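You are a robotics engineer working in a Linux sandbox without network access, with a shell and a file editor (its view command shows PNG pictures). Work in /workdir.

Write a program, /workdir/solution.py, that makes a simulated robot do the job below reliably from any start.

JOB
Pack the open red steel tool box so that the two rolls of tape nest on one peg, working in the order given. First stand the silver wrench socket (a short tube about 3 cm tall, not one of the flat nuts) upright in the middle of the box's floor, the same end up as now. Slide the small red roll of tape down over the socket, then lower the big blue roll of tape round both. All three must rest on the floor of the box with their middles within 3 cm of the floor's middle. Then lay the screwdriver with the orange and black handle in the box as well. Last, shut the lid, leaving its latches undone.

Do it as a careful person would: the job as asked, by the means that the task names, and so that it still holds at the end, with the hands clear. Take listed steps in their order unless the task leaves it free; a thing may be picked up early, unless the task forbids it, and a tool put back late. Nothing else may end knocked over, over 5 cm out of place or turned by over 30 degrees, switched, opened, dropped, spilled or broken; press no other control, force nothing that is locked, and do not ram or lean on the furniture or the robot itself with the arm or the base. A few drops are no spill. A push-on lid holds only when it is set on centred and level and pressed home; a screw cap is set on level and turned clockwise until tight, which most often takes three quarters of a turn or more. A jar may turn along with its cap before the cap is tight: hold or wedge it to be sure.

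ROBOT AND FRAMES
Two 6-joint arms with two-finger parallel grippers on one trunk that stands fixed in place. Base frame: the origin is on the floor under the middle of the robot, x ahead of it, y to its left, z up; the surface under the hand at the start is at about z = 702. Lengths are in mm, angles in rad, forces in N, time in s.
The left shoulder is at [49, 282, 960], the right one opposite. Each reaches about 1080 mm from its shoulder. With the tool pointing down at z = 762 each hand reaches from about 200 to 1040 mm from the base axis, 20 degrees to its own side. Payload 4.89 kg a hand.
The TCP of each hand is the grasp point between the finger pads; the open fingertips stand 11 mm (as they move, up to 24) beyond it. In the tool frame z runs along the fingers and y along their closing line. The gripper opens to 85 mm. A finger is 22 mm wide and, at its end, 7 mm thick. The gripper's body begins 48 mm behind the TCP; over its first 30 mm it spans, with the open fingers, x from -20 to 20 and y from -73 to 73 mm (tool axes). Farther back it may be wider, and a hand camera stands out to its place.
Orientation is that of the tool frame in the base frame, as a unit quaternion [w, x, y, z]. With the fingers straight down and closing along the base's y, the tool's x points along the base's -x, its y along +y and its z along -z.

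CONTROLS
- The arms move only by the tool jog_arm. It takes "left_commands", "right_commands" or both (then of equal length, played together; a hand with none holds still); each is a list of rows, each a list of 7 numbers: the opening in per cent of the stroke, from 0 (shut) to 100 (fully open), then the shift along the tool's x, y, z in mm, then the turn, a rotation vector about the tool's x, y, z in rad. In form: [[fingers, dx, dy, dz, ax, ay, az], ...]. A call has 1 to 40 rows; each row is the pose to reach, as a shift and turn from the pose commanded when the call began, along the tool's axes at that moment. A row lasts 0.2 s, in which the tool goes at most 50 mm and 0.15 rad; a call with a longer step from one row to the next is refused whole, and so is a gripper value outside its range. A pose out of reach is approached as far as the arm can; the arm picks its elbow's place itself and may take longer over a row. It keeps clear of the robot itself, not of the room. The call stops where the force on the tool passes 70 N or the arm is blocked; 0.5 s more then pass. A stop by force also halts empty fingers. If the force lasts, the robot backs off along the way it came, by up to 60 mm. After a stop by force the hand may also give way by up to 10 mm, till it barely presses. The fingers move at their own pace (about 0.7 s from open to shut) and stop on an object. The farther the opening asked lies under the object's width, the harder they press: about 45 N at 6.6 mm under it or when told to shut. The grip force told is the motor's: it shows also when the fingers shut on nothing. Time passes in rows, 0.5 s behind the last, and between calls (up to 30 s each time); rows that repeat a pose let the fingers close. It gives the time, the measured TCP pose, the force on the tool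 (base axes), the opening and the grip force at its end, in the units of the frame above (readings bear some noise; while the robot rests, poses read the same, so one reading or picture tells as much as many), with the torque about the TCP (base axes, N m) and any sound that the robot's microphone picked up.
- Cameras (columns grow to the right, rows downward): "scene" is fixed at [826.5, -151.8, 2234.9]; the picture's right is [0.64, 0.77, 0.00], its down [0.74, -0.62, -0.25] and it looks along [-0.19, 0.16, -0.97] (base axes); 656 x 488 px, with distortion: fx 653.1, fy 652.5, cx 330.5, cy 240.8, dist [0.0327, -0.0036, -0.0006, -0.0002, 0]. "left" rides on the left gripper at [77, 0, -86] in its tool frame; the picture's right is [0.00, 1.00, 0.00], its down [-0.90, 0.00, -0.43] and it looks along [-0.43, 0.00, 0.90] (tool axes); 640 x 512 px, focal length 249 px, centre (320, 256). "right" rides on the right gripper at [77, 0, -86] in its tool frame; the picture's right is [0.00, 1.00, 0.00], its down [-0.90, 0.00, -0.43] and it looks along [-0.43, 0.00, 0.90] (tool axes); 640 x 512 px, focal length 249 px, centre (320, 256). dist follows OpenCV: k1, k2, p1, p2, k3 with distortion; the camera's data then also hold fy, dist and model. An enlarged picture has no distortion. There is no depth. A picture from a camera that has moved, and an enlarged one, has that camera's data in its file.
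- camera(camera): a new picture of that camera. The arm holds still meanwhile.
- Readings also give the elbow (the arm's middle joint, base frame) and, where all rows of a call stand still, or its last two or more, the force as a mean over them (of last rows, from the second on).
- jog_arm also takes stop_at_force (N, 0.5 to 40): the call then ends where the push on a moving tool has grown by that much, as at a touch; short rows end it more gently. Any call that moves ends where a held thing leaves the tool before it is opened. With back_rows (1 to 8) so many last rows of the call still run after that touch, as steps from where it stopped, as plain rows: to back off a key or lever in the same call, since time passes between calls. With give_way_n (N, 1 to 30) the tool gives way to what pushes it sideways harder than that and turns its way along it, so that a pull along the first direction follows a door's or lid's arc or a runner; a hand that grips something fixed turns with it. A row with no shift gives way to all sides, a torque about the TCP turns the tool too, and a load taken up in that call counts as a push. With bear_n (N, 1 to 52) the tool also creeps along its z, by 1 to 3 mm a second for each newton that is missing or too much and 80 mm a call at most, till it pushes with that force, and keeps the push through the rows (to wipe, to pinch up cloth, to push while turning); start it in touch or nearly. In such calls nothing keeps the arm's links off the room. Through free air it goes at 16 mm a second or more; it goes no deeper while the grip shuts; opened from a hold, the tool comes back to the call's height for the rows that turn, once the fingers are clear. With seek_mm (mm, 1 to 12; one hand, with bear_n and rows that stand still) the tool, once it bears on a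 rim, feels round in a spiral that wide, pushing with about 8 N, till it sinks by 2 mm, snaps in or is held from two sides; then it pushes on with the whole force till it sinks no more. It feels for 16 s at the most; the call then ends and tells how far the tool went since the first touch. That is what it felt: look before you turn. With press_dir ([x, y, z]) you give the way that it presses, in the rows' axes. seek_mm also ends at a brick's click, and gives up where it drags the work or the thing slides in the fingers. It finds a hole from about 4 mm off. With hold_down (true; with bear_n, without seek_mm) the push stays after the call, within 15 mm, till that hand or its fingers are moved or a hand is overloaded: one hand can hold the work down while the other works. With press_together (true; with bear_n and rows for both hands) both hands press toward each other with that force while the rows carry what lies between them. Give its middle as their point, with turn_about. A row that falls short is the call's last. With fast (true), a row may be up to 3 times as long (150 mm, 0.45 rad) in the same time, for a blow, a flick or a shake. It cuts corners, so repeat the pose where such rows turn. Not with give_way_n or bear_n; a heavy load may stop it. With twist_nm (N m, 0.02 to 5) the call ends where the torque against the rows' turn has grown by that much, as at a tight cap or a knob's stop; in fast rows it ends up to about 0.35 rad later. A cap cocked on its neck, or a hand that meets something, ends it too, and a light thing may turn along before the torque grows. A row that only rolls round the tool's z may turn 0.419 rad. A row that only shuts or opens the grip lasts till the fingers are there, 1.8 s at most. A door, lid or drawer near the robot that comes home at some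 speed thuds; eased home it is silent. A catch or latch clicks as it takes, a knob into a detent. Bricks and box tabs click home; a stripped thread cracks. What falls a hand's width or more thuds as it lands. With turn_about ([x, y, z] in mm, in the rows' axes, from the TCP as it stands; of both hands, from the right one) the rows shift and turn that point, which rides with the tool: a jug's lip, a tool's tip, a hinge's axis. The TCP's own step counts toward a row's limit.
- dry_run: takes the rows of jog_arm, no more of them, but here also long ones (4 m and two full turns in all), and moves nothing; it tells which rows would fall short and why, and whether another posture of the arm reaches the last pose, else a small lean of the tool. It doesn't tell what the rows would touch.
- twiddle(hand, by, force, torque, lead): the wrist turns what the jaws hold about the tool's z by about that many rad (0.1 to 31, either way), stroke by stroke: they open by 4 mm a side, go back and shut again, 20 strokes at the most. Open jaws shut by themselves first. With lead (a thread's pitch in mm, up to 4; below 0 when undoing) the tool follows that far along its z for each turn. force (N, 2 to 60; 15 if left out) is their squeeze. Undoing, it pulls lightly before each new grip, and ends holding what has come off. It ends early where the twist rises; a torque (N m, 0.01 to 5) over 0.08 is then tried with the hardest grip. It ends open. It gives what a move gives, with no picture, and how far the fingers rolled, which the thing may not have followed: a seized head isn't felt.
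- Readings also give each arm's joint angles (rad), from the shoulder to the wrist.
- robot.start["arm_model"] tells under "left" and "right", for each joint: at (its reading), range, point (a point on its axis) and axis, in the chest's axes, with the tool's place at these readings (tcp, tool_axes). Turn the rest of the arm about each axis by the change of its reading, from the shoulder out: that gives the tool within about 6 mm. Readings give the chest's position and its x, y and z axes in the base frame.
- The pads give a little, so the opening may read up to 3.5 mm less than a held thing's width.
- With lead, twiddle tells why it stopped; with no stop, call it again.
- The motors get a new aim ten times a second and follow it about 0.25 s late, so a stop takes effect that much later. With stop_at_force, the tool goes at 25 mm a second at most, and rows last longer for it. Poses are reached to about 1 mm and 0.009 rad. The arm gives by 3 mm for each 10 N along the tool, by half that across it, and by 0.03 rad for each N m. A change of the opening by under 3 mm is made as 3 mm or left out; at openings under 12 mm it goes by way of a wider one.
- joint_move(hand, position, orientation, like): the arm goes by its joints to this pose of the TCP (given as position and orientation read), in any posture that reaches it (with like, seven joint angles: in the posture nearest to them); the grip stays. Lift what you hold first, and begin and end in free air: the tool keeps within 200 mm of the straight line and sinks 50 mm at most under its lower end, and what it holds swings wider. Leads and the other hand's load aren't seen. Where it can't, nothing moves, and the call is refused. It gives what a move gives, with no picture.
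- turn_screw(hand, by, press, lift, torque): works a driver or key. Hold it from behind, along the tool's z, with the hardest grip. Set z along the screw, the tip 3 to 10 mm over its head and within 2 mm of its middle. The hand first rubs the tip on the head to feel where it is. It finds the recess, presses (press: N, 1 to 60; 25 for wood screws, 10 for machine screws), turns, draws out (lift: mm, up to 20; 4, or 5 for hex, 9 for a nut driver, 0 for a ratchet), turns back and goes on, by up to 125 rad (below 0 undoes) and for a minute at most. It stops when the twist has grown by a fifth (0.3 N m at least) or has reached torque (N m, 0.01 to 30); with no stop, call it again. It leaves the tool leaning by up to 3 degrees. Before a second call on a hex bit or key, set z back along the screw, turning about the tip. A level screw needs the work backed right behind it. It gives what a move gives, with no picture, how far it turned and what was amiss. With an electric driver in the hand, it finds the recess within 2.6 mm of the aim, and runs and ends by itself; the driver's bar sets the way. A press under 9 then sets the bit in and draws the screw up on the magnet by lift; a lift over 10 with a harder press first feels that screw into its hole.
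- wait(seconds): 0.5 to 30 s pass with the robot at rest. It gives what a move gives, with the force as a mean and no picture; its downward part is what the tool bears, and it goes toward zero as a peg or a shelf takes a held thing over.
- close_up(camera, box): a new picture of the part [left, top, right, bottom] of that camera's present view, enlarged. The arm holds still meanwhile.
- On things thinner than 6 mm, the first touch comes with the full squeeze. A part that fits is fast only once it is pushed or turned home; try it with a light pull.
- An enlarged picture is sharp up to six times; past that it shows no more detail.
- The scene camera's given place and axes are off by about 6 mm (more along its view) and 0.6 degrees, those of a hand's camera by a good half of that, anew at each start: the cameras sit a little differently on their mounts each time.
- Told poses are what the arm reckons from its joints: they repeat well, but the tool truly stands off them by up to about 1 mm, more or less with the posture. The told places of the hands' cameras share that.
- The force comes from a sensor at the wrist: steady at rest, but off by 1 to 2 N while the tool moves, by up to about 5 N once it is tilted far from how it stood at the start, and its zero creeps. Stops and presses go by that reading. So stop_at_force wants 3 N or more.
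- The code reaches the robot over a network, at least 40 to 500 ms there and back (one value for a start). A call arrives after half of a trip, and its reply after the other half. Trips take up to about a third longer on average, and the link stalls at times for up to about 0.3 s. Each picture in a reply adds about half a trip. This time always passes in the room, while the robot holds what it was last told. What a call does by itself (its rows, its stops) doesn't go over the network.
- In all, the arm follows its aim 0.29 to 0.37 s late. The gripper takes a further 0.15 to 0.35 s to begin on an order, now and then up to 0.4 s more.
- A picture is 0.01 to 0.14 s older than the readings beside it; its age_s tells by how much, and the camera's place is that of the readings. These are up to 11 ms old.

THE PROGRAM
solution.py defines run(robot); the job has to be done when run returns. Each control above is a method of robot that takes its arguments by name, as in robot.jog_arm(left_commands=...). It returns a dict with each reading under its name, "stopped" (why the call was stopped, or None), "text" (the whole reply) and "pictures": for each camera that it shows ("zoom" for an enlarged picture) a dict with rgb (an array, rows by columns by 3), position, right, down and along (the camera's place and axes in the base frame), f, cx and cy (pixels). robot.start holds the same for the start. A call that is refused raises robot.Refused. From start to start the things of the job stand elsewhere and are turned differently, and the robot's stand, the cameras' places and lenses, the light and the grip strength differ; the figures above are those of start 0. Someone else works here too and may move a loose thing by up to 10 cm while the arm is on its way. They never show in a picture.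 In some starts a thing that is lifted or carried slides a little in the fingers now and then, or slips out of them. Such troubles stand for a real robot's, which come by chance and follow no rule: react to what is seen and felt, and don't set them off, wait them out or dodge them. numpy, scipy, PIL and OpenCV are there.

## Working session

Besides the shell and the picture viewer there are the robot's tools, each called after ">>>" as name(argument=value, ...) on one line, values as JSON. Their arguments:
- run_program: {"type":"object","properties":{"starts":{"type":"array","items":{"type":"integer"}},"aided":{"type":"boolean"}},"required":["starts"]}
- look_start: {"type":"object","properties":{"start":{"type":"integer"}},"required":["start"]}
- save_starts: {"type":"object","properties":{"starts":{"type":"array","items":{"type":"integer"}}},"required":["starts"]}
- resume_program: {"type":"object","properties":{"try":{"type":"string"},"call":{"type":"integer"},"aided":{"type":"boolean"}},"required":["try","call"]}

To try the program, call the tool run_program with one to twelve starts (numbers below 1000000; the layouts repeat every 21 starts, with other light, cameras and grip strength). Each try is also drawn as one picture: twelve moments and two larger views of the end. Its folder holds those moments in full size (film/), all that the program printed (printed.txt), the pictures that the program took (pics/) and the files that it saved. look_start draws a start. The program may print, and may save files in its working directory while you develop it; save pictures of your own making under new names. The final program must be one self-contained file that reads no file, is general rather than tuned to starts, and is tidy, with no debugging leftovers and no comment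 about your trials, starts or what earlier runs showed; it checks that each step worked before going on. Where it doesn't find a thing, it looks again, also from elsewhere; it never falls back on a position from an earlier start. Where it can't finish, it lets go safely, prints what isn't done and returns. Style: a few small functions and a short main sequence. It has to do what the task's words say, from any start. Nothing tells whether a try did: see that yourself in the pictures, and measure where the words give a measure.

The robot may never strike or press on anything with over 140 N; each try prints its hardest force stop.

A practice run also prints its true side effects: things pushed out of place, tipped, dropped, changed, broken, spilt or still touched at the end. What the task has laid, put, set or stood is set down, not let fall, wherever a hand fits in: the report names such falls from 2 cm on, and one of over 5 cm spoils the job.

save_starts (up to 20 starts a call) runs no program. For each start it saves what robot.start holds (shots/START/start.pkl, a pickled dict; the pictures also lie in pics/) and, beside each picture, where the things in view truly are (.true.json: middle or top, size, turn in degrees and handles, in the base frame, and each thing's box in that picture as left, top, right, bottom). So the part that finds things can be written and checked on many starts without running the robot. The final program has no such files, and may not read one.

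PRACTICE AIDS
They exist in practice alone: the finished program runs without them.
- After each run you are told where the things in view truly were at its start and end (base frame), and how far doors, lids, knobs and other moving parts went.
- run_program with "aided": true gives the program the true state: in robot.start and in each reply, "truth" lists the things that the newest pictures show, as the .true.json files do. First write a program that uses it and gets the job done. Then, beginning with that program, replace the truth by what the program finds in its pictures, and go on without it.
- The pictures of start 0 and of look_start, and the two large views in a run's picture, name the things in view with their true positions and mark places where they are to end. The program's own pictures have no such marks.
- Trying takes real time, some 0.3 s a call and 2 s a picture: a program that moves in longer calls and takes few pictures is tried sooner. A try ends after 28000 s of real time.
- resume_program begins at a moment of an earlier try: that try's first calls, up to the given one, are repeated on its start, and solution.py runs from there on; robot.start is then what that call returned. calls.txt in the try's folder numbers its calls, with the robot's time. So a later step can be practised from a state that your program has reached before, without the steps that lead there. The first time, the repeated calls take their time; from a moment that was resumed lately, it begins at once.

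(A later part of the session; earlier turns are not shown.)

>>> run_program(starts=[22,24,26,30], aided=true)

```text
start 22: the program ran to its end; ended at 379 s after 196 calls; force stops 0; side effects: socket tipped; picture: runs/012_start22/film.png
truly, at the start (base frame, mm): socket middle [388.0, -216.0, 716.0], turned 9.0 degrees; red tool box top [789.0, 189.0, 705.0], turned -91.0 degrees; insulating tape middle [391.0, -371.0, 711.0], turned 125.0 degrees; masking tape middle [574.0, -435.0, 714.0], turned 64.0 degrees; cross screwdriver middle [532.0, -148.0, 717.0], turned 63.0 degrees; tool box lid middle [955.0, 185.0, 896.0], turned to 100.0 degrees (shut 0.0, open 100.0); crimper anvil middle [624.0, 276.0, 819.0], slid to -0.0 (shut 0.0, open 11.0); rubber mallet middle [494.0, 247.0, 732.0], turned -127.0 degrees; crimper jaws middle [588.0, 272.0, 728.0], turned to -0.0 degrees (shut 0.0, open 6.0); left tool box latch middle [649.0, 332.0, 754.0], turned to 55.3 degrees (shut 0.0, open 60.0); right tool box latch middle [642.0, 53.0, 752.0], turned to 60.0 degrees (shut 0.0, open 60.0); corner bead crimper middle [604.0, 416.0, 746.0], turned -84.0 degrees; spark plugs carton middle [665.0, -125.0, 729.0], turned -99.0 degrees; fuel bottle cap middle [700.0, -700.0, 886.0], turned -90.0 degrees
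truly, at the end (base frame, mm): socket middle [790.0, 199.0, 715.0], turned 53.0 degrees; red tool box top [789.0, 189.0, 705.0], turned -91.0 degrees; insulating tape middle [391.0, -371.0, 711.0], turned 125.0 degrees; masking tape middle [574.0, -435.0, 714.0], turned 64.0 degrees; cross screwdriver middle [532.0, -148.0, 717.0], turned 63.0 degrees; tool box lid middle [955.0, 185.0, 896.0], turned to 100.0 degrees (shut 0.0, open 100.0); crimper anvil middle [624.0, 276.0, 819.0], slid to -0.0 (shut 0.0, open 11.0); red tool box middle [789.0, 189.0, 740.0], turned -91.0 degrees; left tool box latch middle [649.0, 332.0, 754.0], turned to 55.4 degrees (shut 0.0, open 60.0); right tool box latch middle [642.0, 53.0, 752.0], turned to 60.0 degrees (shut 0.0, open 60.0); fuel bottle cap middle [700.0, -700.0, 886.0], turned -90.0 degrees; crimper jaws middle [588.0, 272.0, 728.0], turned to -0.0 degrees (shut 0.0, open 6.0); corner bead crimper middle [604.0, 416.0, 746.0], turned -84.0 degrees; rubber mallet middle [494.0, 247.0, 732.0], turned -127.0 degrees; white hub carton right flap middle [1066.0, 423.0, 827.0], turned to 175.0 degrees (shut -90.0, open 176.0)
truly, parts that move: tool box lid turns from 0 (shut) to 100 (open) degrees: 100 at the start, 100 to 100 on the way, 100 at the end; crimper anvil slides from 0 (shut) to 11 (open) mm: -0 at the start, -0 to -0 on the way, -0 at the end; crimper jaws turns from 0 (shut) to 6 (open) degrees: -0 at the start, -0 to -0 on the way, -0 at the end; left tool box latch turns from 0 (shut) to 60 (open) degrees: 55.3 at the start, 55.3 to 55.4 on the way, 55.4 at the end; right tool box latch turns from 0 (shut) to 60 (open) degrees: 60 at the start, 60 to 60 on the way, 60 at the end; white hub carton right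 flap turns from -90 (shut) to 176 (open) degrees: 175 at the start, 175 to 175 on the way, 175 at the end; green brake pad box lid turns from 0 (shut) to 150 (open) degrees: -0 at the start, -0 to -0 on the way, -0 at the end

start 24: the program ran to its end; ended at 395 s after 191 calls; force stops 0; side effects: socket tipped; picture: runs/012_start24/film.png
truly, at the start (base frame, mm): socket middle [491.0, -108.0, 716.0], turned -109.0 degrees; red tool box top [789.0, 189.0, 705.0], turned -91.0 degrees; insulating tape middle [516.0, -372.0, 711.0], turned 16.0 degrees; masking tape middle [345.0, -187.0, 714.0], turned -128.0 degrees; cross screwdriver middle [484.0, 15.0, 717.0], turned 160.0 degrees; tool box lid middle [955.0, 185.0, 896.0], turned to 100.0 degrees (shut 0.0, open 100.0); crimper anvil middle [624.0, 276.0, 819.0], slid to -0.0 (shut 0.0, open 11.0); left tool box latch middle [649.0, 332.0, 754.0], turned to 55.3 degrees (shut 0.0, open 60.0); rubber mallet middle [494.0, 247.0, 732.0], turned -127.0 degrees; crimper jaws middle [588.0, 272.0, 728.0], turned to -0.0 degrees (shut 0.0, open 6.0); corner bead crimper middle [604.0, 416.0, 746.0], turned -84.0 degrees; right tool box latch middle [642.0, 53.0, 752.0], turned to 60.0 degrees (shut 0.0, open 60.0)
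truly, at the end (base frame, mm): socket middle [790.0, 170.0, 715.0], turned -91.0 degrees; red tool box top [789.0, 189.0, 705.0], turned -91.0 degrees; insulating tape middle [516.0, -372.0, 711.0], turned 16.0 degrees; masking tape middle [341.0, -190.0, 714.0], turned -128.0 degrees; cross screwdriver middle [484.0, 15.0, 717.0], turned 160.0 degrees; tool box lid middle [955.0, 185.0, 896.0], turned to 100.0 degrees (shut 0.0, open 100.0); crimper anvil middle [624.0, 276.0, 819.0], slid to -0.0 (shut 0.0, open 11.0); red tool box middle [789.0, 189.0, 740.0], turned -91.0 degrees; right tool box latch middle [642.0, 53.0, 752.0], turned to 60.0 degrees (shut 0.0, open 60.0); left tool box latch middle [649.0, 332.0, 754.0], turned to 55.4 degrees (shut 0.0, open 60.0); fuel bottle cap middle [700.0, -700.0, 886.0], turned -90.0 degrees; crimper jaws middle [588.0, 272.0, 728.0], turned to -0.0 degrees (shut 0.0, open 6.0); corner bead crimper middle [604.0, 416.0, 746.0], turned -84.0 degrees; rubber mallet middle [494.0, 247.0, 732.0], turned -127.0 degrees
truly, parts that move: tool box lid turns from 0 (shut) to 100 (open) degrees: 100 at the start, 100 to 100 on the way, 100 at the end; crimper anvil slides from 0 (shut) to 11 (open) mm: -0 at the start, -0 to -0 on the way, -0 at the end; left tool box latch turns from 0 (shut) to 60 (open) degrees: 55.3 at the start, 55.3 to 55.4 on the way, 55.4 at the end; crimper jaws turns from 0 (shut) to 6 (open) degrees: -0 at the start, -0 to -0 on the way, -0 at the end; right tool box latch turns from 0 (shut) to 60 (open) degrees: 60 at the start, 60 to 60 on the way, 60 at the end; white hub carton right flap turns from -90 (shut) to 176 (open) degrees: 175 at the start, 175 to 175 on the way, 175 at the end

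start 26: the program ran to its end; ended at 395 s after 196 calls; force stops 0; side effects: socket tipped; picture: runs/012_start26/film.png
truly, at the start (base frame, mm): socket middle [430.0, 9.0, 716.0], turned -143.0 degrees; red tool box top [789.0, 139.0, 705.0], turned -91.0 degrees; insulating tape middle [354.0, -213.0, 711.0], turned 42.0 degrees; masking tape middle [703.0, -344.0, 714.0], turned 158.0 degrees; cross screwdriver middle [522.0, -76.0, 717.0], turned 66.0 degrees; tool box lid middle [955.0, 135.0, 896.0], turned to 100.0 degrees (shut 0.0, open 100.0); crimper anvil middle [624.0, 226.0, 819.0], slid to -0.0 (shut 0.0, open 11.0); spark plugs carton middle [665.0, -175.0, 729.0], turned -99.0 degrees; rubber mallet middle [494.0, 197.0, 732.0], turned -127.0 degrees; left tool box latch middle [649.0, 282.0, 754.0], turned to 55.3 degrees (shut 0.0, open 60.0); crimper jaws middle [588.0, 222.0, 728.0], turned to -0.0 degrees (shut 0.0, open 6.0); rubber stamp middle [920.0, -240.0, 741.0], turned -80.0 degrees; corner bead crimper middle [604.0, 366.0, 746.0], turned -84.0 degrees
truly, at the end (base frame, mm): socket middle [789.0, 124.0, 715.0], turned -90.0 degrees; red tool box top [789.0, 139.0, 705.0], turned -91.0 degrees; insulating tape middle [354.0, -213.0, 711.0], turned 42.0 degrees; masking tape middle [703.0, -344.0, 714.0], turned 158.0 degrees; cross screwdriver middle [522.0, -76.0, 717.0], turned 66.0 degrees; tool box lid middle [955.0, 135.0, 896.0], turned to 100.0 degrees (shut 0.0, open 100.0); crimper anvil middle [624.0, 226.0, 819.0], slid to -0.0 (shut 0.0, open 11.0); red tool box middle [789.0, 139.0, 740.0], turned -91.0 degrees; right tool box latch middle [642.0, 3.0, 752.0], turned to 60.0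 degrees (shut 0.0, open 60.0); left tool box latch middle [649.0, 282.0, 754.0], turned to 55.4 degrees (shut 0.0, open 60.0); fuel bottle cap middle [700.0, -750.0, 886.0], turned -90.0 degrees; crimper jaws middle [588.0, 222.0, 728.0], turned to -0.0 degrees (shut 0.0, open 6.0); corner bead crimper middle [604.0, 366.0, 746.0], turned -84.0 degrees; rubber mallet middle [494.0, 197.0, 732.0], turned -127.0 degrees
truly, parts that move: tool box lid turns from 0 (shut) to 100 (open) degrees: 100 at the start, 100 to 100 on the way, 100 at the end; crimper anvil slides from 0 (shut) to 11 (open) mm: -0 at the start, -0 to -0 on the way, -0 at the end; left tool box latch turns from 0 (shut) to 60 (open) degrees: 55.3 at the start, 55.3 to 55.4 on the way, 55.4 at the end; crimper jaws turns from 0 (shut) to 6 (open) degrees: -0 at the start, -0 to -0 on the way, -0 at the end; right tool box latch turns from 0 (shut) to 60 (open) degrees: 60 at the start, 60 to 60 on the way, 60 at the end; white hub carton right flap turns from -90 (shut) to 176 (open) degrees: 175 at the start, 175 to 175 on the way, 175 at the end; green brake pad box lid turns from 0 (shut) to 150 (open) degrees: -0 at the start, -0 to -0 on the way, -0 at the end

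start 30: the program ran to its end; ended at 342 s after 186 calls; force stops 0; side effects: socket tipped; picture: runs/012_start30/film.png
truly, at the start (base frame, mm): socket middle [383.0, -89.0, 716.0], turned -48.0 degrees; red tool box top [789.0, 189.0, 705.0], turned -91.0 degrees; insulating tape middle [525.0, -191.0, 711.0], turned -79.0 degrees; masking tape middle [385.0, -374.0, 714.0], turned -25.0 degrees; cross screwdriver middle [408.0, -30.0, 717.0], turned -2.0 degrees; tool box lid middle [955.0, 185.0, 896.0], turned to 100.0 degrees (shut 0.0, open 100.0); crimper anvil middle [624.0, 276.0, 819.0], slid to -0.0 (shut 0.0, open 11.0)
truly, at the end (base frame, mm): socket middle [792.0, 207.0, 715.0], turned 90.0 degrees; red tool box top [789.0, 189.0, 705.0], turned -91.0 degrees; insulating tape middle [525.0, -191.0, 711.0], turned -79.0 degrees; masking tape middle [385.0, -374.0, 714.0], turned -25.0 degrees; cross screwdriver middle [408.0, -30.0, 717.0], turned -2.0 degrees; tool box lid middle [955.0, 185.0, 896.0], turned to 100.0 degrees (shut 0.0, open 100.0); crimper anvil middle [624.0, 276.0, 819.0], slid to -0.0 (shut 0.0, open 11.0); red tool box middle [789.0, 189.0, 740.0], turned -91.0 degrees; left tool box latch middle [649.0, 332.0, 754.0], turned to 55.4 degrees (shut 0.0, open 60.0); right tool box latch middle [642.0, 53.0, 752.0], turned to 60.0 degrees (shut 0.0, open 60.0); fuel bottle cap middle [700.0, -700.0, 886.0], turned -90.0 degrees; crimper jaws middle [588.0, 272.0, 728.0], turned to -0.0 degrees (shut 0.0, open 6.0); corner bead crimper middle [604.0, 416.0, 746.0], turned -84.0 degrees; white hub carton right flap middle [1066.0, 423.0, 827.0], turned to 175.0 degrees (shut -90.0, open 176.0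); rubber mallet middle [494.0, 247.0, 732.0], turned -127.0 degrees
truly, parts that move: tool box lid turns from 0 (shut) to 100 (open) degrees: 100 at the start, 100 to 100 on the way, 100 at the end; crimper anvil slides from 0 (shut) to 11 (open) mm: -0 at the start, -0 to -0 on the way, -0 at the end; right tool box latch turns from 0 (shut) to 60 (open) degrees: 60 at the start, 60 to 60 on the way, 60 at the end; crimper jaws turns from 0 (shut) to 6 (open) degrees: -0 at the start, -0 to -0 on the way, -0 at the end; left tool box latch turns from 0 (shut) to 60 (open) degrees: 55.3 at the start, 55.3 to 55.4 on the way, 55.4 at the end; white hub carton right flap turns from -90 (shut) to 176 (open) degrees: 175 at the start, 175 to 175 on the way, 175 at the end; green brake pad box lid turns from 0 (shut) to 150 (open) degrees: -0 at the start, -0 to -0 on the way, -0 at the end; blue brake pad box lid turns from 0 (shut) to 150 (open) degrees: -0 at the start, -0 to -0 on the way, -0 at the end
```

```bash
cd /workdir; ls; ls dev runs; wc -l dev/p*.py; for d in runs/012_start*; do echo == $d; cat $d/out.txt | tail -40; done
```

```text
dev
pics
runs
shots
solution.py
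start0
dev:
__pycache__
a.png
aided.py
b.png
base.py
collect.py
common.py
core.py
harness.py
logs.py
mk.sh
mounts.pkl
old
p0_head.py
p1_geom.py
p2_plan.py
p4_view.py
p5_find.py
p6_arms.py
p7_job.py
sc0.png
sc1.png
sc2.png
sc3.png
t_box.py
t_box2.py
t_cal.py
t_cal2.py
t_cal3.py
t_clut.py
t_find.py
t_misc.py
t_plan.py
t_sock.py
t_sock2.py

runs:
003_start10
004_start0
005_start0
006_start0
007_start0
008_start13
009_start0
010_start10
010_start13
010_start14
010_start16
010_start2
010_start5
010_start6
010_start8
011_start1
011_start3
012_start22
012_start24
012_start26
012_start30
   32 dev/p0_head.py
  214 dev/p1_geom.py
  158 dev/p2_plan.py
   88 dev/p4_view.py
  191 dev/p5_find.py
  129 dev/p6_arms.py
  217 dev/p7_job.py
 1029 total
== runs/012_start22
    99 #49 find 4v socket (0.98 [388.0 -217.0 702.0 0.00]) TRUE [388.0, -216.0, 716.0] tilt 0 yaw 9.0
   114 #58 look left [388.0 -217.0] (190,)
   114 #58 find 4v socket (1.03 [389.5 -217.0 702.0 0.00]) TRUE [388.0, -216.0, 716.0] tilt 0 yaw 9.0
   128 #71 look left [389.5 -217.0] (190, 55)
   128 #71 find 4v socket (1.04 [388.0 -217.0 702.0 0.00]) TRUE [388.0, -216.0, 716.0] tilt 0 yaw 9.0
   STANCE [0. 0. 1.] {'name': 'socket', 'centre': [388.0, -216.0, 716.0], 'size': [24.0, 21.0, 28.0], 'yaw': 9.0, 'tilt': 0, 'foot_top_z': [702.0, 730.0]}
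   128 #71 best_move Move(socket left grip [378.4 -206.4 735.5 -0.79 -0.00 -0.61] rel [393.0 -144.8 727.1 -1.31 -0.00 0.96])
   141 #75 still_there True TRUE [388.0, -216.0, 716.0] tilt 0 yaw 9.0
   147 #77 take gap 20.7 force 37.8
   164 #82 feel short 8.4 at [393.3 -144.9 728.5] F [1.0, -0.9, 0.5]
   186 #99 look left [383.0 -128.0] (190, 55)
   186 #99 find 4v socket (0.92 [383.0 -129.5 702.0 0.00]) TRUE [383.0, -128.0, 712.0] tilt 90 yaw 16.0
   STANCE [ 0.26 -0.97  0.  ] {'name': 'socket', 'centre': [383.0, -128.0, 712.0], 'size': [24.0, 21.0, 28.0], 'yaw': 16.0, 'tilt': 90, 'foot_top_z': [702.0, 723.0]}
   186 #99 best_move Move(socket left grip [379.5 -114.8 733.0 4.97 0.00 -0.61] rel [396.8 -111.8 729.6 -0.79 -0.00 0.96])
   201 #103 still_there True TRUE [383.0, -128.0, 712.0] tilt 90 yaw 16.0
   206 #105 take gap 18.4 force 37.3
   222 #110 feel short 10.3 at [397.0 -111.7 732.9] F [1.2, -0.9, 0.0]
   246 #127 look left [382.0 -97.0] (190, 55)
   246 #127 find 4v socket (1.03 [382.5 -97.5 702.0 0.00]) TRUE [382.0, -97.0, 716.0] tilt 180 yaw 45.0
   STANCE [ 0. -0. -1.] {'name': 'socket', 'centre': [382.0, -97.0, 716.0], 'size': [24.0, 21.0, 28.0], 'yaw': 45.0, 'tilt': 180, 'foot_top_z': [702.0, 730.0]}
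   246 #127 best_move Move(socket left grip [395.8 -110.8 729.6 -0.79 -0.00 0.96] rel [402.4 -117.4 733.0 -0.79 -0.00 -0.61])
   259 #131 still_there True TRUE [382.0, -97.0, 716.0] tilt 180 yaw 45.0
   265 #133 take gap 18.4 force 37.5
   281 #138 feel short 10.2 at [402.5 -117.0 736.2] F [1.8, -1.2, 1.3]
   305 #155 look left [412.0 -127.0] (190, 55)
   305 #155 find 4v socket (0.91 [413.0 -128.5 702.0 0.00]) TRUE [412.0, -127.0, 712.0] tilt 90 yaw 46.0
   STANCE [ 0.71 -0.71  0.  ] {'name': 'socket', 'centre': [412.0, -127.0, 712.0], 'size': [24.0, 21.0, 28.0], 'yaw': 46.0, 'tilt': 90, 'foot_top_z': [702.0, 723.0]}
   305 #155 best_move Move(socket left grip [414.9 -129.9 730.4 -0.79 -0.00 0.30] rel [794.3 196.4 733.4 -0.63 -0.00 0.30])
   318 #159 still_there True TRUE [412.0, -127.0, 712.0] tilt 90 yaw 46.0
   323 #161 take gap 23.9 force 38.0
   340 #166 feel short 6.7 at [794.5 195.9 733.1] F [0.6, 0.1, 0.7]
   363 #183 look left [790.0 199.0] (190, 55)
   363 #183 find 4v socket (0.83 [791.5 198.0 705.0 0.00]) TRUE [790.0, 199.0, 715.0] tilt 90 yaw 53.0
   STANCE [ 0.81 -0.59  0.  ] {'name': 'socket', 'centre': [790.0, 199.0, 715.0], 'size': [24.0, 21.0, 28.0], 'yaw': 53.0, 'tilt': 90, 'foot_top_z': [705.0, 726.0]}
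   !! best_move: Trouble('no hand can move the socket as it must') pose [790.3 199.0 1086.6 2.25 0.00 0.00] gap 85.1 t=362.6
TROUBLE no hand can move the socket as it must
   379 #196 look left [790.0 199.0] (190, 55)
   379 #196 find 4v socket (0.86 [790.5 198.0 705.0 0.00]) TRUE [790.0, 199.0, 715.0] tilt 90 yaw 53.0
   STANCE [ 0.81 -0.59  0.  ] {'name': 'socket', 'centre': [790.0, 199.0, 715.0], 'size': [24.0, 21.0, 28.0], 'yaw': 53.0, 'tilt': 90, 'foot_top_z': [705.0, 726.0]}
cpu 18 calls 196
== runs/012_start24
   STANCE [0. 0. 1.] {'name': 'socket', 'centre': [491.0, -108.0, 716.0], 'size': [24.0, 21.0, 28.0], 'yaw': -109.0, 'tilt': 0, 'foot_top_z': [702.0, 730.0]}
   138 #71 best_move Move(socket right grip [477.8 -111.5 735.5 0.26 0.00 -0.61] rel [507.9 -207.7 727.1 -0.52 -0.00 0.96])
   156 #76 still_there True TRUE [491.0, -108.0, 716.0] tilt 0 yaw -109.0
   162 #78 take gap 20.9 force 32.8
   180 #83 feel short 10.7 at [508.0 -207.9 730.8] F [1.4, -0.2, 4.3]
   205 #100 look right [489.0 -203.0] (190, 55)
   205 #100 find 4v socket (0.96 [489.0 -204.0 702.0 0.00]) TRUE [489.0, -203.0, 712.0] tilt 90 yaw -119.0
   STANCE [ 0.87 -0.5   0.  ] {'name': 'socket', 'centre': [489.0, -203.0, 712.0], 'size': [24.0, 21.0, 28.0], 'yaw': -119.0, 'tilt': 90, 'foot_top_z': [702.0, 723.0]}
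   205 #100 best_move Move(socket left grip [477.2 -196.2 733.0 5.76 0.00 -0.61] rel [489.0 -132.5 729.6 -1.57 -0.00 0.96])
   224 #105 still_there True TRUE [489.0, -203.0, 712.0] tilt 90 yaw -119.0
   230 #107 take gap 18.4 force 33.2
   STOP stopped in row 4 (left hand): the held thing left the tool; the commanded pose is now the measured one
   !! follow: Trouble('a thing slipped out of the fingers') pose [488.4 -132.7 769.9 -1.58 0.00 0.97] gap 0.0 t=242.9
trying again: a thing slipped out of the fingers
   266 #127 look left [478.0 -74.0] (190, 55)
   266 #127 find 4v socket (0.93 [478.0 -75.0 702.0 0.00]) TRUE [478.0, -74.0, 712.0] tilt 90 yaw -154.0
   STANCE [ 0. -0. -1.] {'name': 'socket', 'centre': [478.0, -74.0, 712.0], 'size': [24.0, 21.0, 28.0], 'yaw': -154.0, 'tilt': 90, 'foot_top_z': [702.0, 723.0]}
   266 #127 best_move Move(socket left grip [478.0 -60.4 733.0 4.71 0.00 -0.61] rel [431.8 -87.8 729.6 -0.79 -0.00 0.96])
   281 #131 still_there True TRUE [478.0, -74.0, 712.0] tilt 90 yaw -154.0
   287 #133 take gap 18.4 force 32.4
   STOP stopped in row 4 (left hand): the held thing left the tool; the commanded pose is now the measured one
   SOUND heard: thud 290.8
   !! follow: Trouble('a thing slipped out of the fingers') pose [465.5 -67.7 881.0 -1.37 -0.00 -0.22] gap 0.0 t=290.8
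trying again: a thing slipped out of the fingers
   312 #150 look left [418.0 -139.0] (190, 55)
   312 #150 find 4v socket (0.92 [418.0 -140.0 702.0 0.00]) TRUE [418.0, -139.0, 712.0] tilt 90 yaw -121.0
   STANCE [-0.71  0.71 -0.  ] {'name': 'socket', 'centre': [418.0, -139.0, 712.0], 'size': [24.0, 21.0, 28.0], 'yaw': -121.0, 'tilt': 90, 'foot_top_z': [697.0, 728.0]}
   312 #150 best_move Move(socket left grip [420.9 -141.9 730.4 5.50 0.00 0.30] rel [794.1 170.4 733.4 0.00 -0.00 0.30])
   326 #154 still_there True TRUE [418.0, -139.0, 712.0] tilt 90 yaw -121.0
   332 #156 take gap 24.5 force 32.9
   349 #161 feel short 7.2 at [794.4 169.8 733.6] F [0.6, 1.0, 1.2]
   375 #178 look left [790.0 170.0] (190, 55)
   375 #178 find 4v socket (0.84 [790.0 168.5 705.0 0.00]) TRUE [790.0, 170.0, 715.0] tilt 90 yaw -91.0
   STANCE [-1. -0. -0.] {'name': 'socket', 'centre': [790.0, 170.0, 715.0], 'size': [24.0, 21.0, 28.0], 'yaw': -91.0, 'tilt': 90, 'foot_top_z': [700.0, 731.0]}
   !! best_move: Trouble('no hand can move the socket as it must') pose [790.1 169.6 1086.9 -2.51 -0.00 0.00] gap 84.8 t=375.4
TROUBLE no hand can move the socket as it must
   394 #191 look left [790.0 170.0] (190, 55)
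   394 #191 find 4v socket (0.85 [790.0 169.5 705.0 0.00]) TRUE [790.0, 170.0, 715.0] tilt 90 yaw -91.0
   STANCE [-1. -0. -0.] {'name': 'socket', 'centre': [790.0, 170.0, 715.0], 'size': [24.0, 21.0, 28.0], 'yaw': -91.0, 'tilt': 90, 'foot_top_z': [700.0, 731.0]}
cpu 17 calls 191
== runs/012_start26
   101 #49 find 4v socket (0.85 [429.5 11.5 705.0 0.00]) TRUE [430.0, 9.0, 716.0] tilt 0 yaw -143.0
   116 #58 look left [429.5 11.5] (190,)
   116 #58 find 4v socket (1.02 [429.5 10.0 705.0 0.00]) TRUE [430.0, 9.0, 716.0] tilt 0 yaw -143.0
   132 #71 look left [429.5 10.0] (190, 55)
   132 #71 find 4v socket (0.99 [429.5 10.0 705.0 0.00]) TRUE [430.0, 9.0, 716.0] tilt 0 yaw -143.0
   STANCE [0. 0. 1.] {'name': 'socket', 'centre': [430.0, 9.0, 716.0], 'size': [24.0, 21.0, 28.0], 'yaw': -143.0, 'tilt': 0, 'foot_top_z': [702.0, 730.0]}
   132 #71 best_move Move(socket left grip [446.9 -0.7 729.6 -0.52 -0.00 0.96] rel [390.4 -71.4 733.0 -0.79 -0.00 -0.61])
   145 #75 still_there True TRUE [430.0, 9.0, 716.0] tilt 0 yaw -143.0
   151 #77 take gap 21.1 force 29.7
   168 #82 feel short 9.0 at [390.4 -71.1 735.0] F [-2.2, 1.7, 2.1]
   193 #99 look left [395.0 -85.0] (190, 55)
   193 #99 find 4v socket (0.95 [395.0 -85.0 702.0 0.00]) TRUE [395.0, -85.0, 712.0] tilt 90 yaw -137.0
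   STANCE [-0.71  0.71  0.  ] {'name': 'socket', 'centre': [395.0, -85.0, 712.0], 'size': [24.0, 21.0, 28.0], 'yaw': -137.0, 'tilt': 90, 'foot_top_z': [697.0, 728.0]}
   193 #99 best_move Move(socket left grip [385.4 -75.4 733.0 5.50 0.00 -0.61] rel [378.8 -68.8 729.6 -0.79 -0.00 0.96])
   206 #103 still_there True TRUE [395.0, -85.0, 712.0] tilt 90 yaw -137.0
   212 #105 take gap 24.1 force 30.1
   229 #110 feel short 8.6 at [378.9 -68.2 731.2] F [3.5, -3.5, 0.8]
   254 #127 look left [364.0 -54.0] (190, 55)
   254 #127 find 4v socket (1.04 [363.0 -53.5 702.0 0.00]) TRUE [364.0, -54.0, 716.0] tilt 0 yaw 165.0
   STANCE [-0. -0.  1.] {'name': 'socket', 'centre': [364.0, -54.0, 716.0], 'size': [24.0, 21.0, 28.0], 'yaw': 165.0, 'tilt': 0, 'foot_top_z': [702.0, 730.0]}
   254 #127 best_move Move(socket left grip [377.8 -67.8 729.6 -0.79 -0.00 0.96] rel [384.4 -104.4 733.0 -0.79 -0.00 -0.61])
   269 #131 still_there True TRUE [364.0, -54.0, 716.0] tilt 0 yaw 165.0
   274 #133 take gap 24.1 force 29.8
   292 #138 feel short 6.3 at [384.8 -104.5 732.3] F [-1.6, 1.3, 2.3]
   317 #155 look left [394.0 -115.0] (190, 55)
   317 #155 find 4v socket (0.95 [393.5 -115.0 702.0 0.00]) TRUE [394.0, -115.0, 712.0] tilt 90 yaw -136.0
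   STANCE [-0.71  0.71  0.  ] {'name': 'socket', 'centre': [394.0, -115.0, 712.0], 'size': [24.0, 21.0, 28.0], 'yaw': -136.0, 'tilt': 90, 'foot_top_z': [697.0, 728.0]}
   317 #155 best_move Move(socket left grip [396.9 -117.9 730.4 5.50 0.00 0.30] rel [792.7 125.1 733.4 0.00 -0.00 0.30])
   330 #159 still_there True TRUE [394.0, -115.0, 712.0] tilt 90 yaw -136.0
   336 #161 take gap 24.1 force 30.0
   353 #166 feel short 7.4 at [793.3 125.3 733.8] F [0.7, -0.3, 1.2]
   378 #183 look left [789.0 124.0] (190, 55)
   378 #183 find 4v socket (0.91 [788.5 124.5 705.0 0.00]) TRUE [789.0, 124.0, 715.0] tilt 90 yaw -90.0
   STANCE [-1.  0.  0.] {'name': 'socket', 'centre': [789.0, 124.0, 715.0], 'size': [24.0, 21.0, 28.0], 'yaw': -90.0, 'tilt': 90, 'foot_top_z': [700.0, 731.0]}
   !! best_move: Trouble('no hand can move the socket as it must') pose [788.7 124.1 1086.9 -2.57 0.00 -0.01] gap 85.1 t=377.7
TROUBLE no hand can move the socket as it must
   394 #196 look left [789.0 124.0] (190, 55)
   394 #196 find 4v socket (0.89 [788.5 125.5 705.0 0.00]) TRUE [789.0, 124.0, 715.0] tilt 90 yaw -90.0
   STANCE [-1.  0.  0.] {'name': 'socket', 'centre': [789.0, 124.0, 715.0], 'size': [24.0, 21.0, 28.0], 'yaw': -90.0, 'tilt': 90, 'foot_top_z': [700.0, 731.0]}
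cpu 17 calls 196
== runs/012_start30
    96 #49 find 4v socket (1.02 [382.5 -89.0 702.0 0.00]) TRUE [383.0, -89.0, 716.0] tilt 0 yaw -48.0
   110 #58 look left [382.5 -89.0] (190,)
   110 #58 find 4v socket (1.02 [383.0 -89.0 702.0 0.00]) TRUE [383.0, -89.0, 716.0] tilt 0 yaw -48.0
   124 #71 look left [383.0 -89.0] (190, 55)
   124 #71 find 4v socket (1.04 [383.0 -90.0 702.0 0.00]) TRUE [383.0, -89.0, 716.0] tilt 0 yaw -48.0
   STANCE [0. 0. 1.] {'name': 'socket', 'centre': [383.0, -89.0, 716.0], 'size': [24.0, 21.0, 28.0], 'yaw': -48.0, 'tilt': 0, 'foot_top_z': [702.0, 730.0]}
   124 #71 best_move Move(socket left grip [396.8 -102.8 729.6 -0.79 -0.00 0.96] rel [403.4 -109.4 733.0 -0.79 -0.00 -0.61])
   138 #75 still_there True TRUE [383.0, -89.0, 716.0] tilt 0 yaw -48.0
   143 #77 take gap 21.2 force 32.6
   160 #82 feel short 9.0 at [403.9 -109.1 735.0] F [-0.7, -2.7, 4.5]
   183 #99 look left [418.0 -115.0] (190, 55)
   183 #99 find 4v socket (0.94 [417.0 -116.0 702.0 0.00]) TRUE [418.0, -115.0, 712.0] tilt 90 yaw 50.0
   STANCE [-0.71  0.71  0.  ] {'name': 'socket', 'centre': [418.0, -115.0, 712.0], 'size': [24.0, 21.0, 28.0], 'yaw': 50.0, 'tilt': 90, 'foot_top_z': [697.0, 728.0]}
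   183 #99 best_move Move(socket right grip [427.6 -124.6 733.0 8.6 0.00 -0.61] rel [436.8 -170.0 729.6 0.26 0.00 0.96])
   201 #104 still_there True TRUE [418.0, -115.0, 712.0] tilt 90 yaw 50.0
   !! take: Trouble('the socket could not be gripped') pose [428.4 -124.6 734.9 2.36 -0.00 -0.61] gap 14.7 t=206.4
trying again: the socket could not be gripped
   226 #122 look right [415.0 -112.0] (190, 55)
   226 #122 find 4v socket (0.89 [413.5 -111.5 705.0 0.00]) TRUE [415.0, -112.0, 712.0] tilt 90 yaw 48.0
   STANCE [ 0.  0. -1.] {'name': 'socket', 'centre': [415.0, -112.0, 712.0], 'size': [24.0, 21.0, 28.0], 'yaw': 48.0, 'tilt': 90, 'foot_top_z': [697.0, 728.0]}
   226 #122 best_move Move(socket left grip [401.8 -115.5 733.0 6.54 0.00 -0.61] rel [368.8 -155.8 729.6 -0.79 -0.00 0.96])
   244 #127 still_there True TRUE [415.0, -112.0, 712.0] tilt 90 yaw 48.0
   !! take: Trouble('the socket could not be gripped') pose [402.6 -116.3 733.3 0.26 -0.00 -0.61] gap 32.8 t=248.8
trying again: the socket could not be gripped
   269 #145 look left [415.0 -112.0] (190, 55)
   269 #145 find 4v socket (0.95 [415.0 -113.0 702.0 0.00]) TRUE [415.0, -112.0, 712.0] tilt 90 yaw 45.0
   STANCE [-0.71  0.71 -0.  ] {'name': 'socket', 'centre': [415.0, -112.0, 712.0], 'size': [24.0, 21.0, 28.0], 'yaw': 45.0, 'tilt': 90, 'foot_top_z': [697.0, 728.0]}
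   269 #145 best_move Move(socket left grip [415.0 -112.0 727.8 5.50 0.00 0.00] rel [790.6 206.8 730.8 0.00 -0.00 0.00])
   282 #149 still_there True TRUE [415.0, -112.0, 712.0] tilt 90 yaw 45.0
   287 #151 take gap 23.9 force 33.0
   304 #156 feel short 7.6 at [790.9 206.8 731.4] F [0.1, 0.7, 0.8]
   327 #173 look left [792.0 207.0] (190, 55)
   327 #173 find 4v socket (0.86 [792.0 206.5 705.0 0.00]) TRUE [792.0, 207.0, 715.0] tilt 90 yaw 90.0
   STANCE [-1. -0. -0.] {'name': 'socket', 'centre': [792.0, 207.0, 715.0], 'size': [24.0, 21.0, 28.0], 'yaw': 90.0, 'tilt': 90, 'foot_top_z': [700.0, 731.0]}
   !! best_move: Trouble('no hand can move the socket as it must') pose [792.2 207.3 1086.7 -2.46 0.00 0.00] gap 85.3 t=326.6
TROUBLE no hand can move the socket as it must
   342 #186 look left [792.0 207.0] (190, 55)
   342 #186 find 4v socket (0.88 [792.0 206.5 705.0 0.00]) TRUE [792.0, 207.0, 715.0] tilt 90 yaw 90.0
   STANCE [-1. -0. -0.] {'name': 'socket', 'centre': [792.0, 207.0, 715.0], 'size': [24.0, 21.0, 28.0], 'yaw': 90.0, 'tilt': 90, 'foot_top_z': [700.0, 731.0]}
cpu 17 calls 186
```

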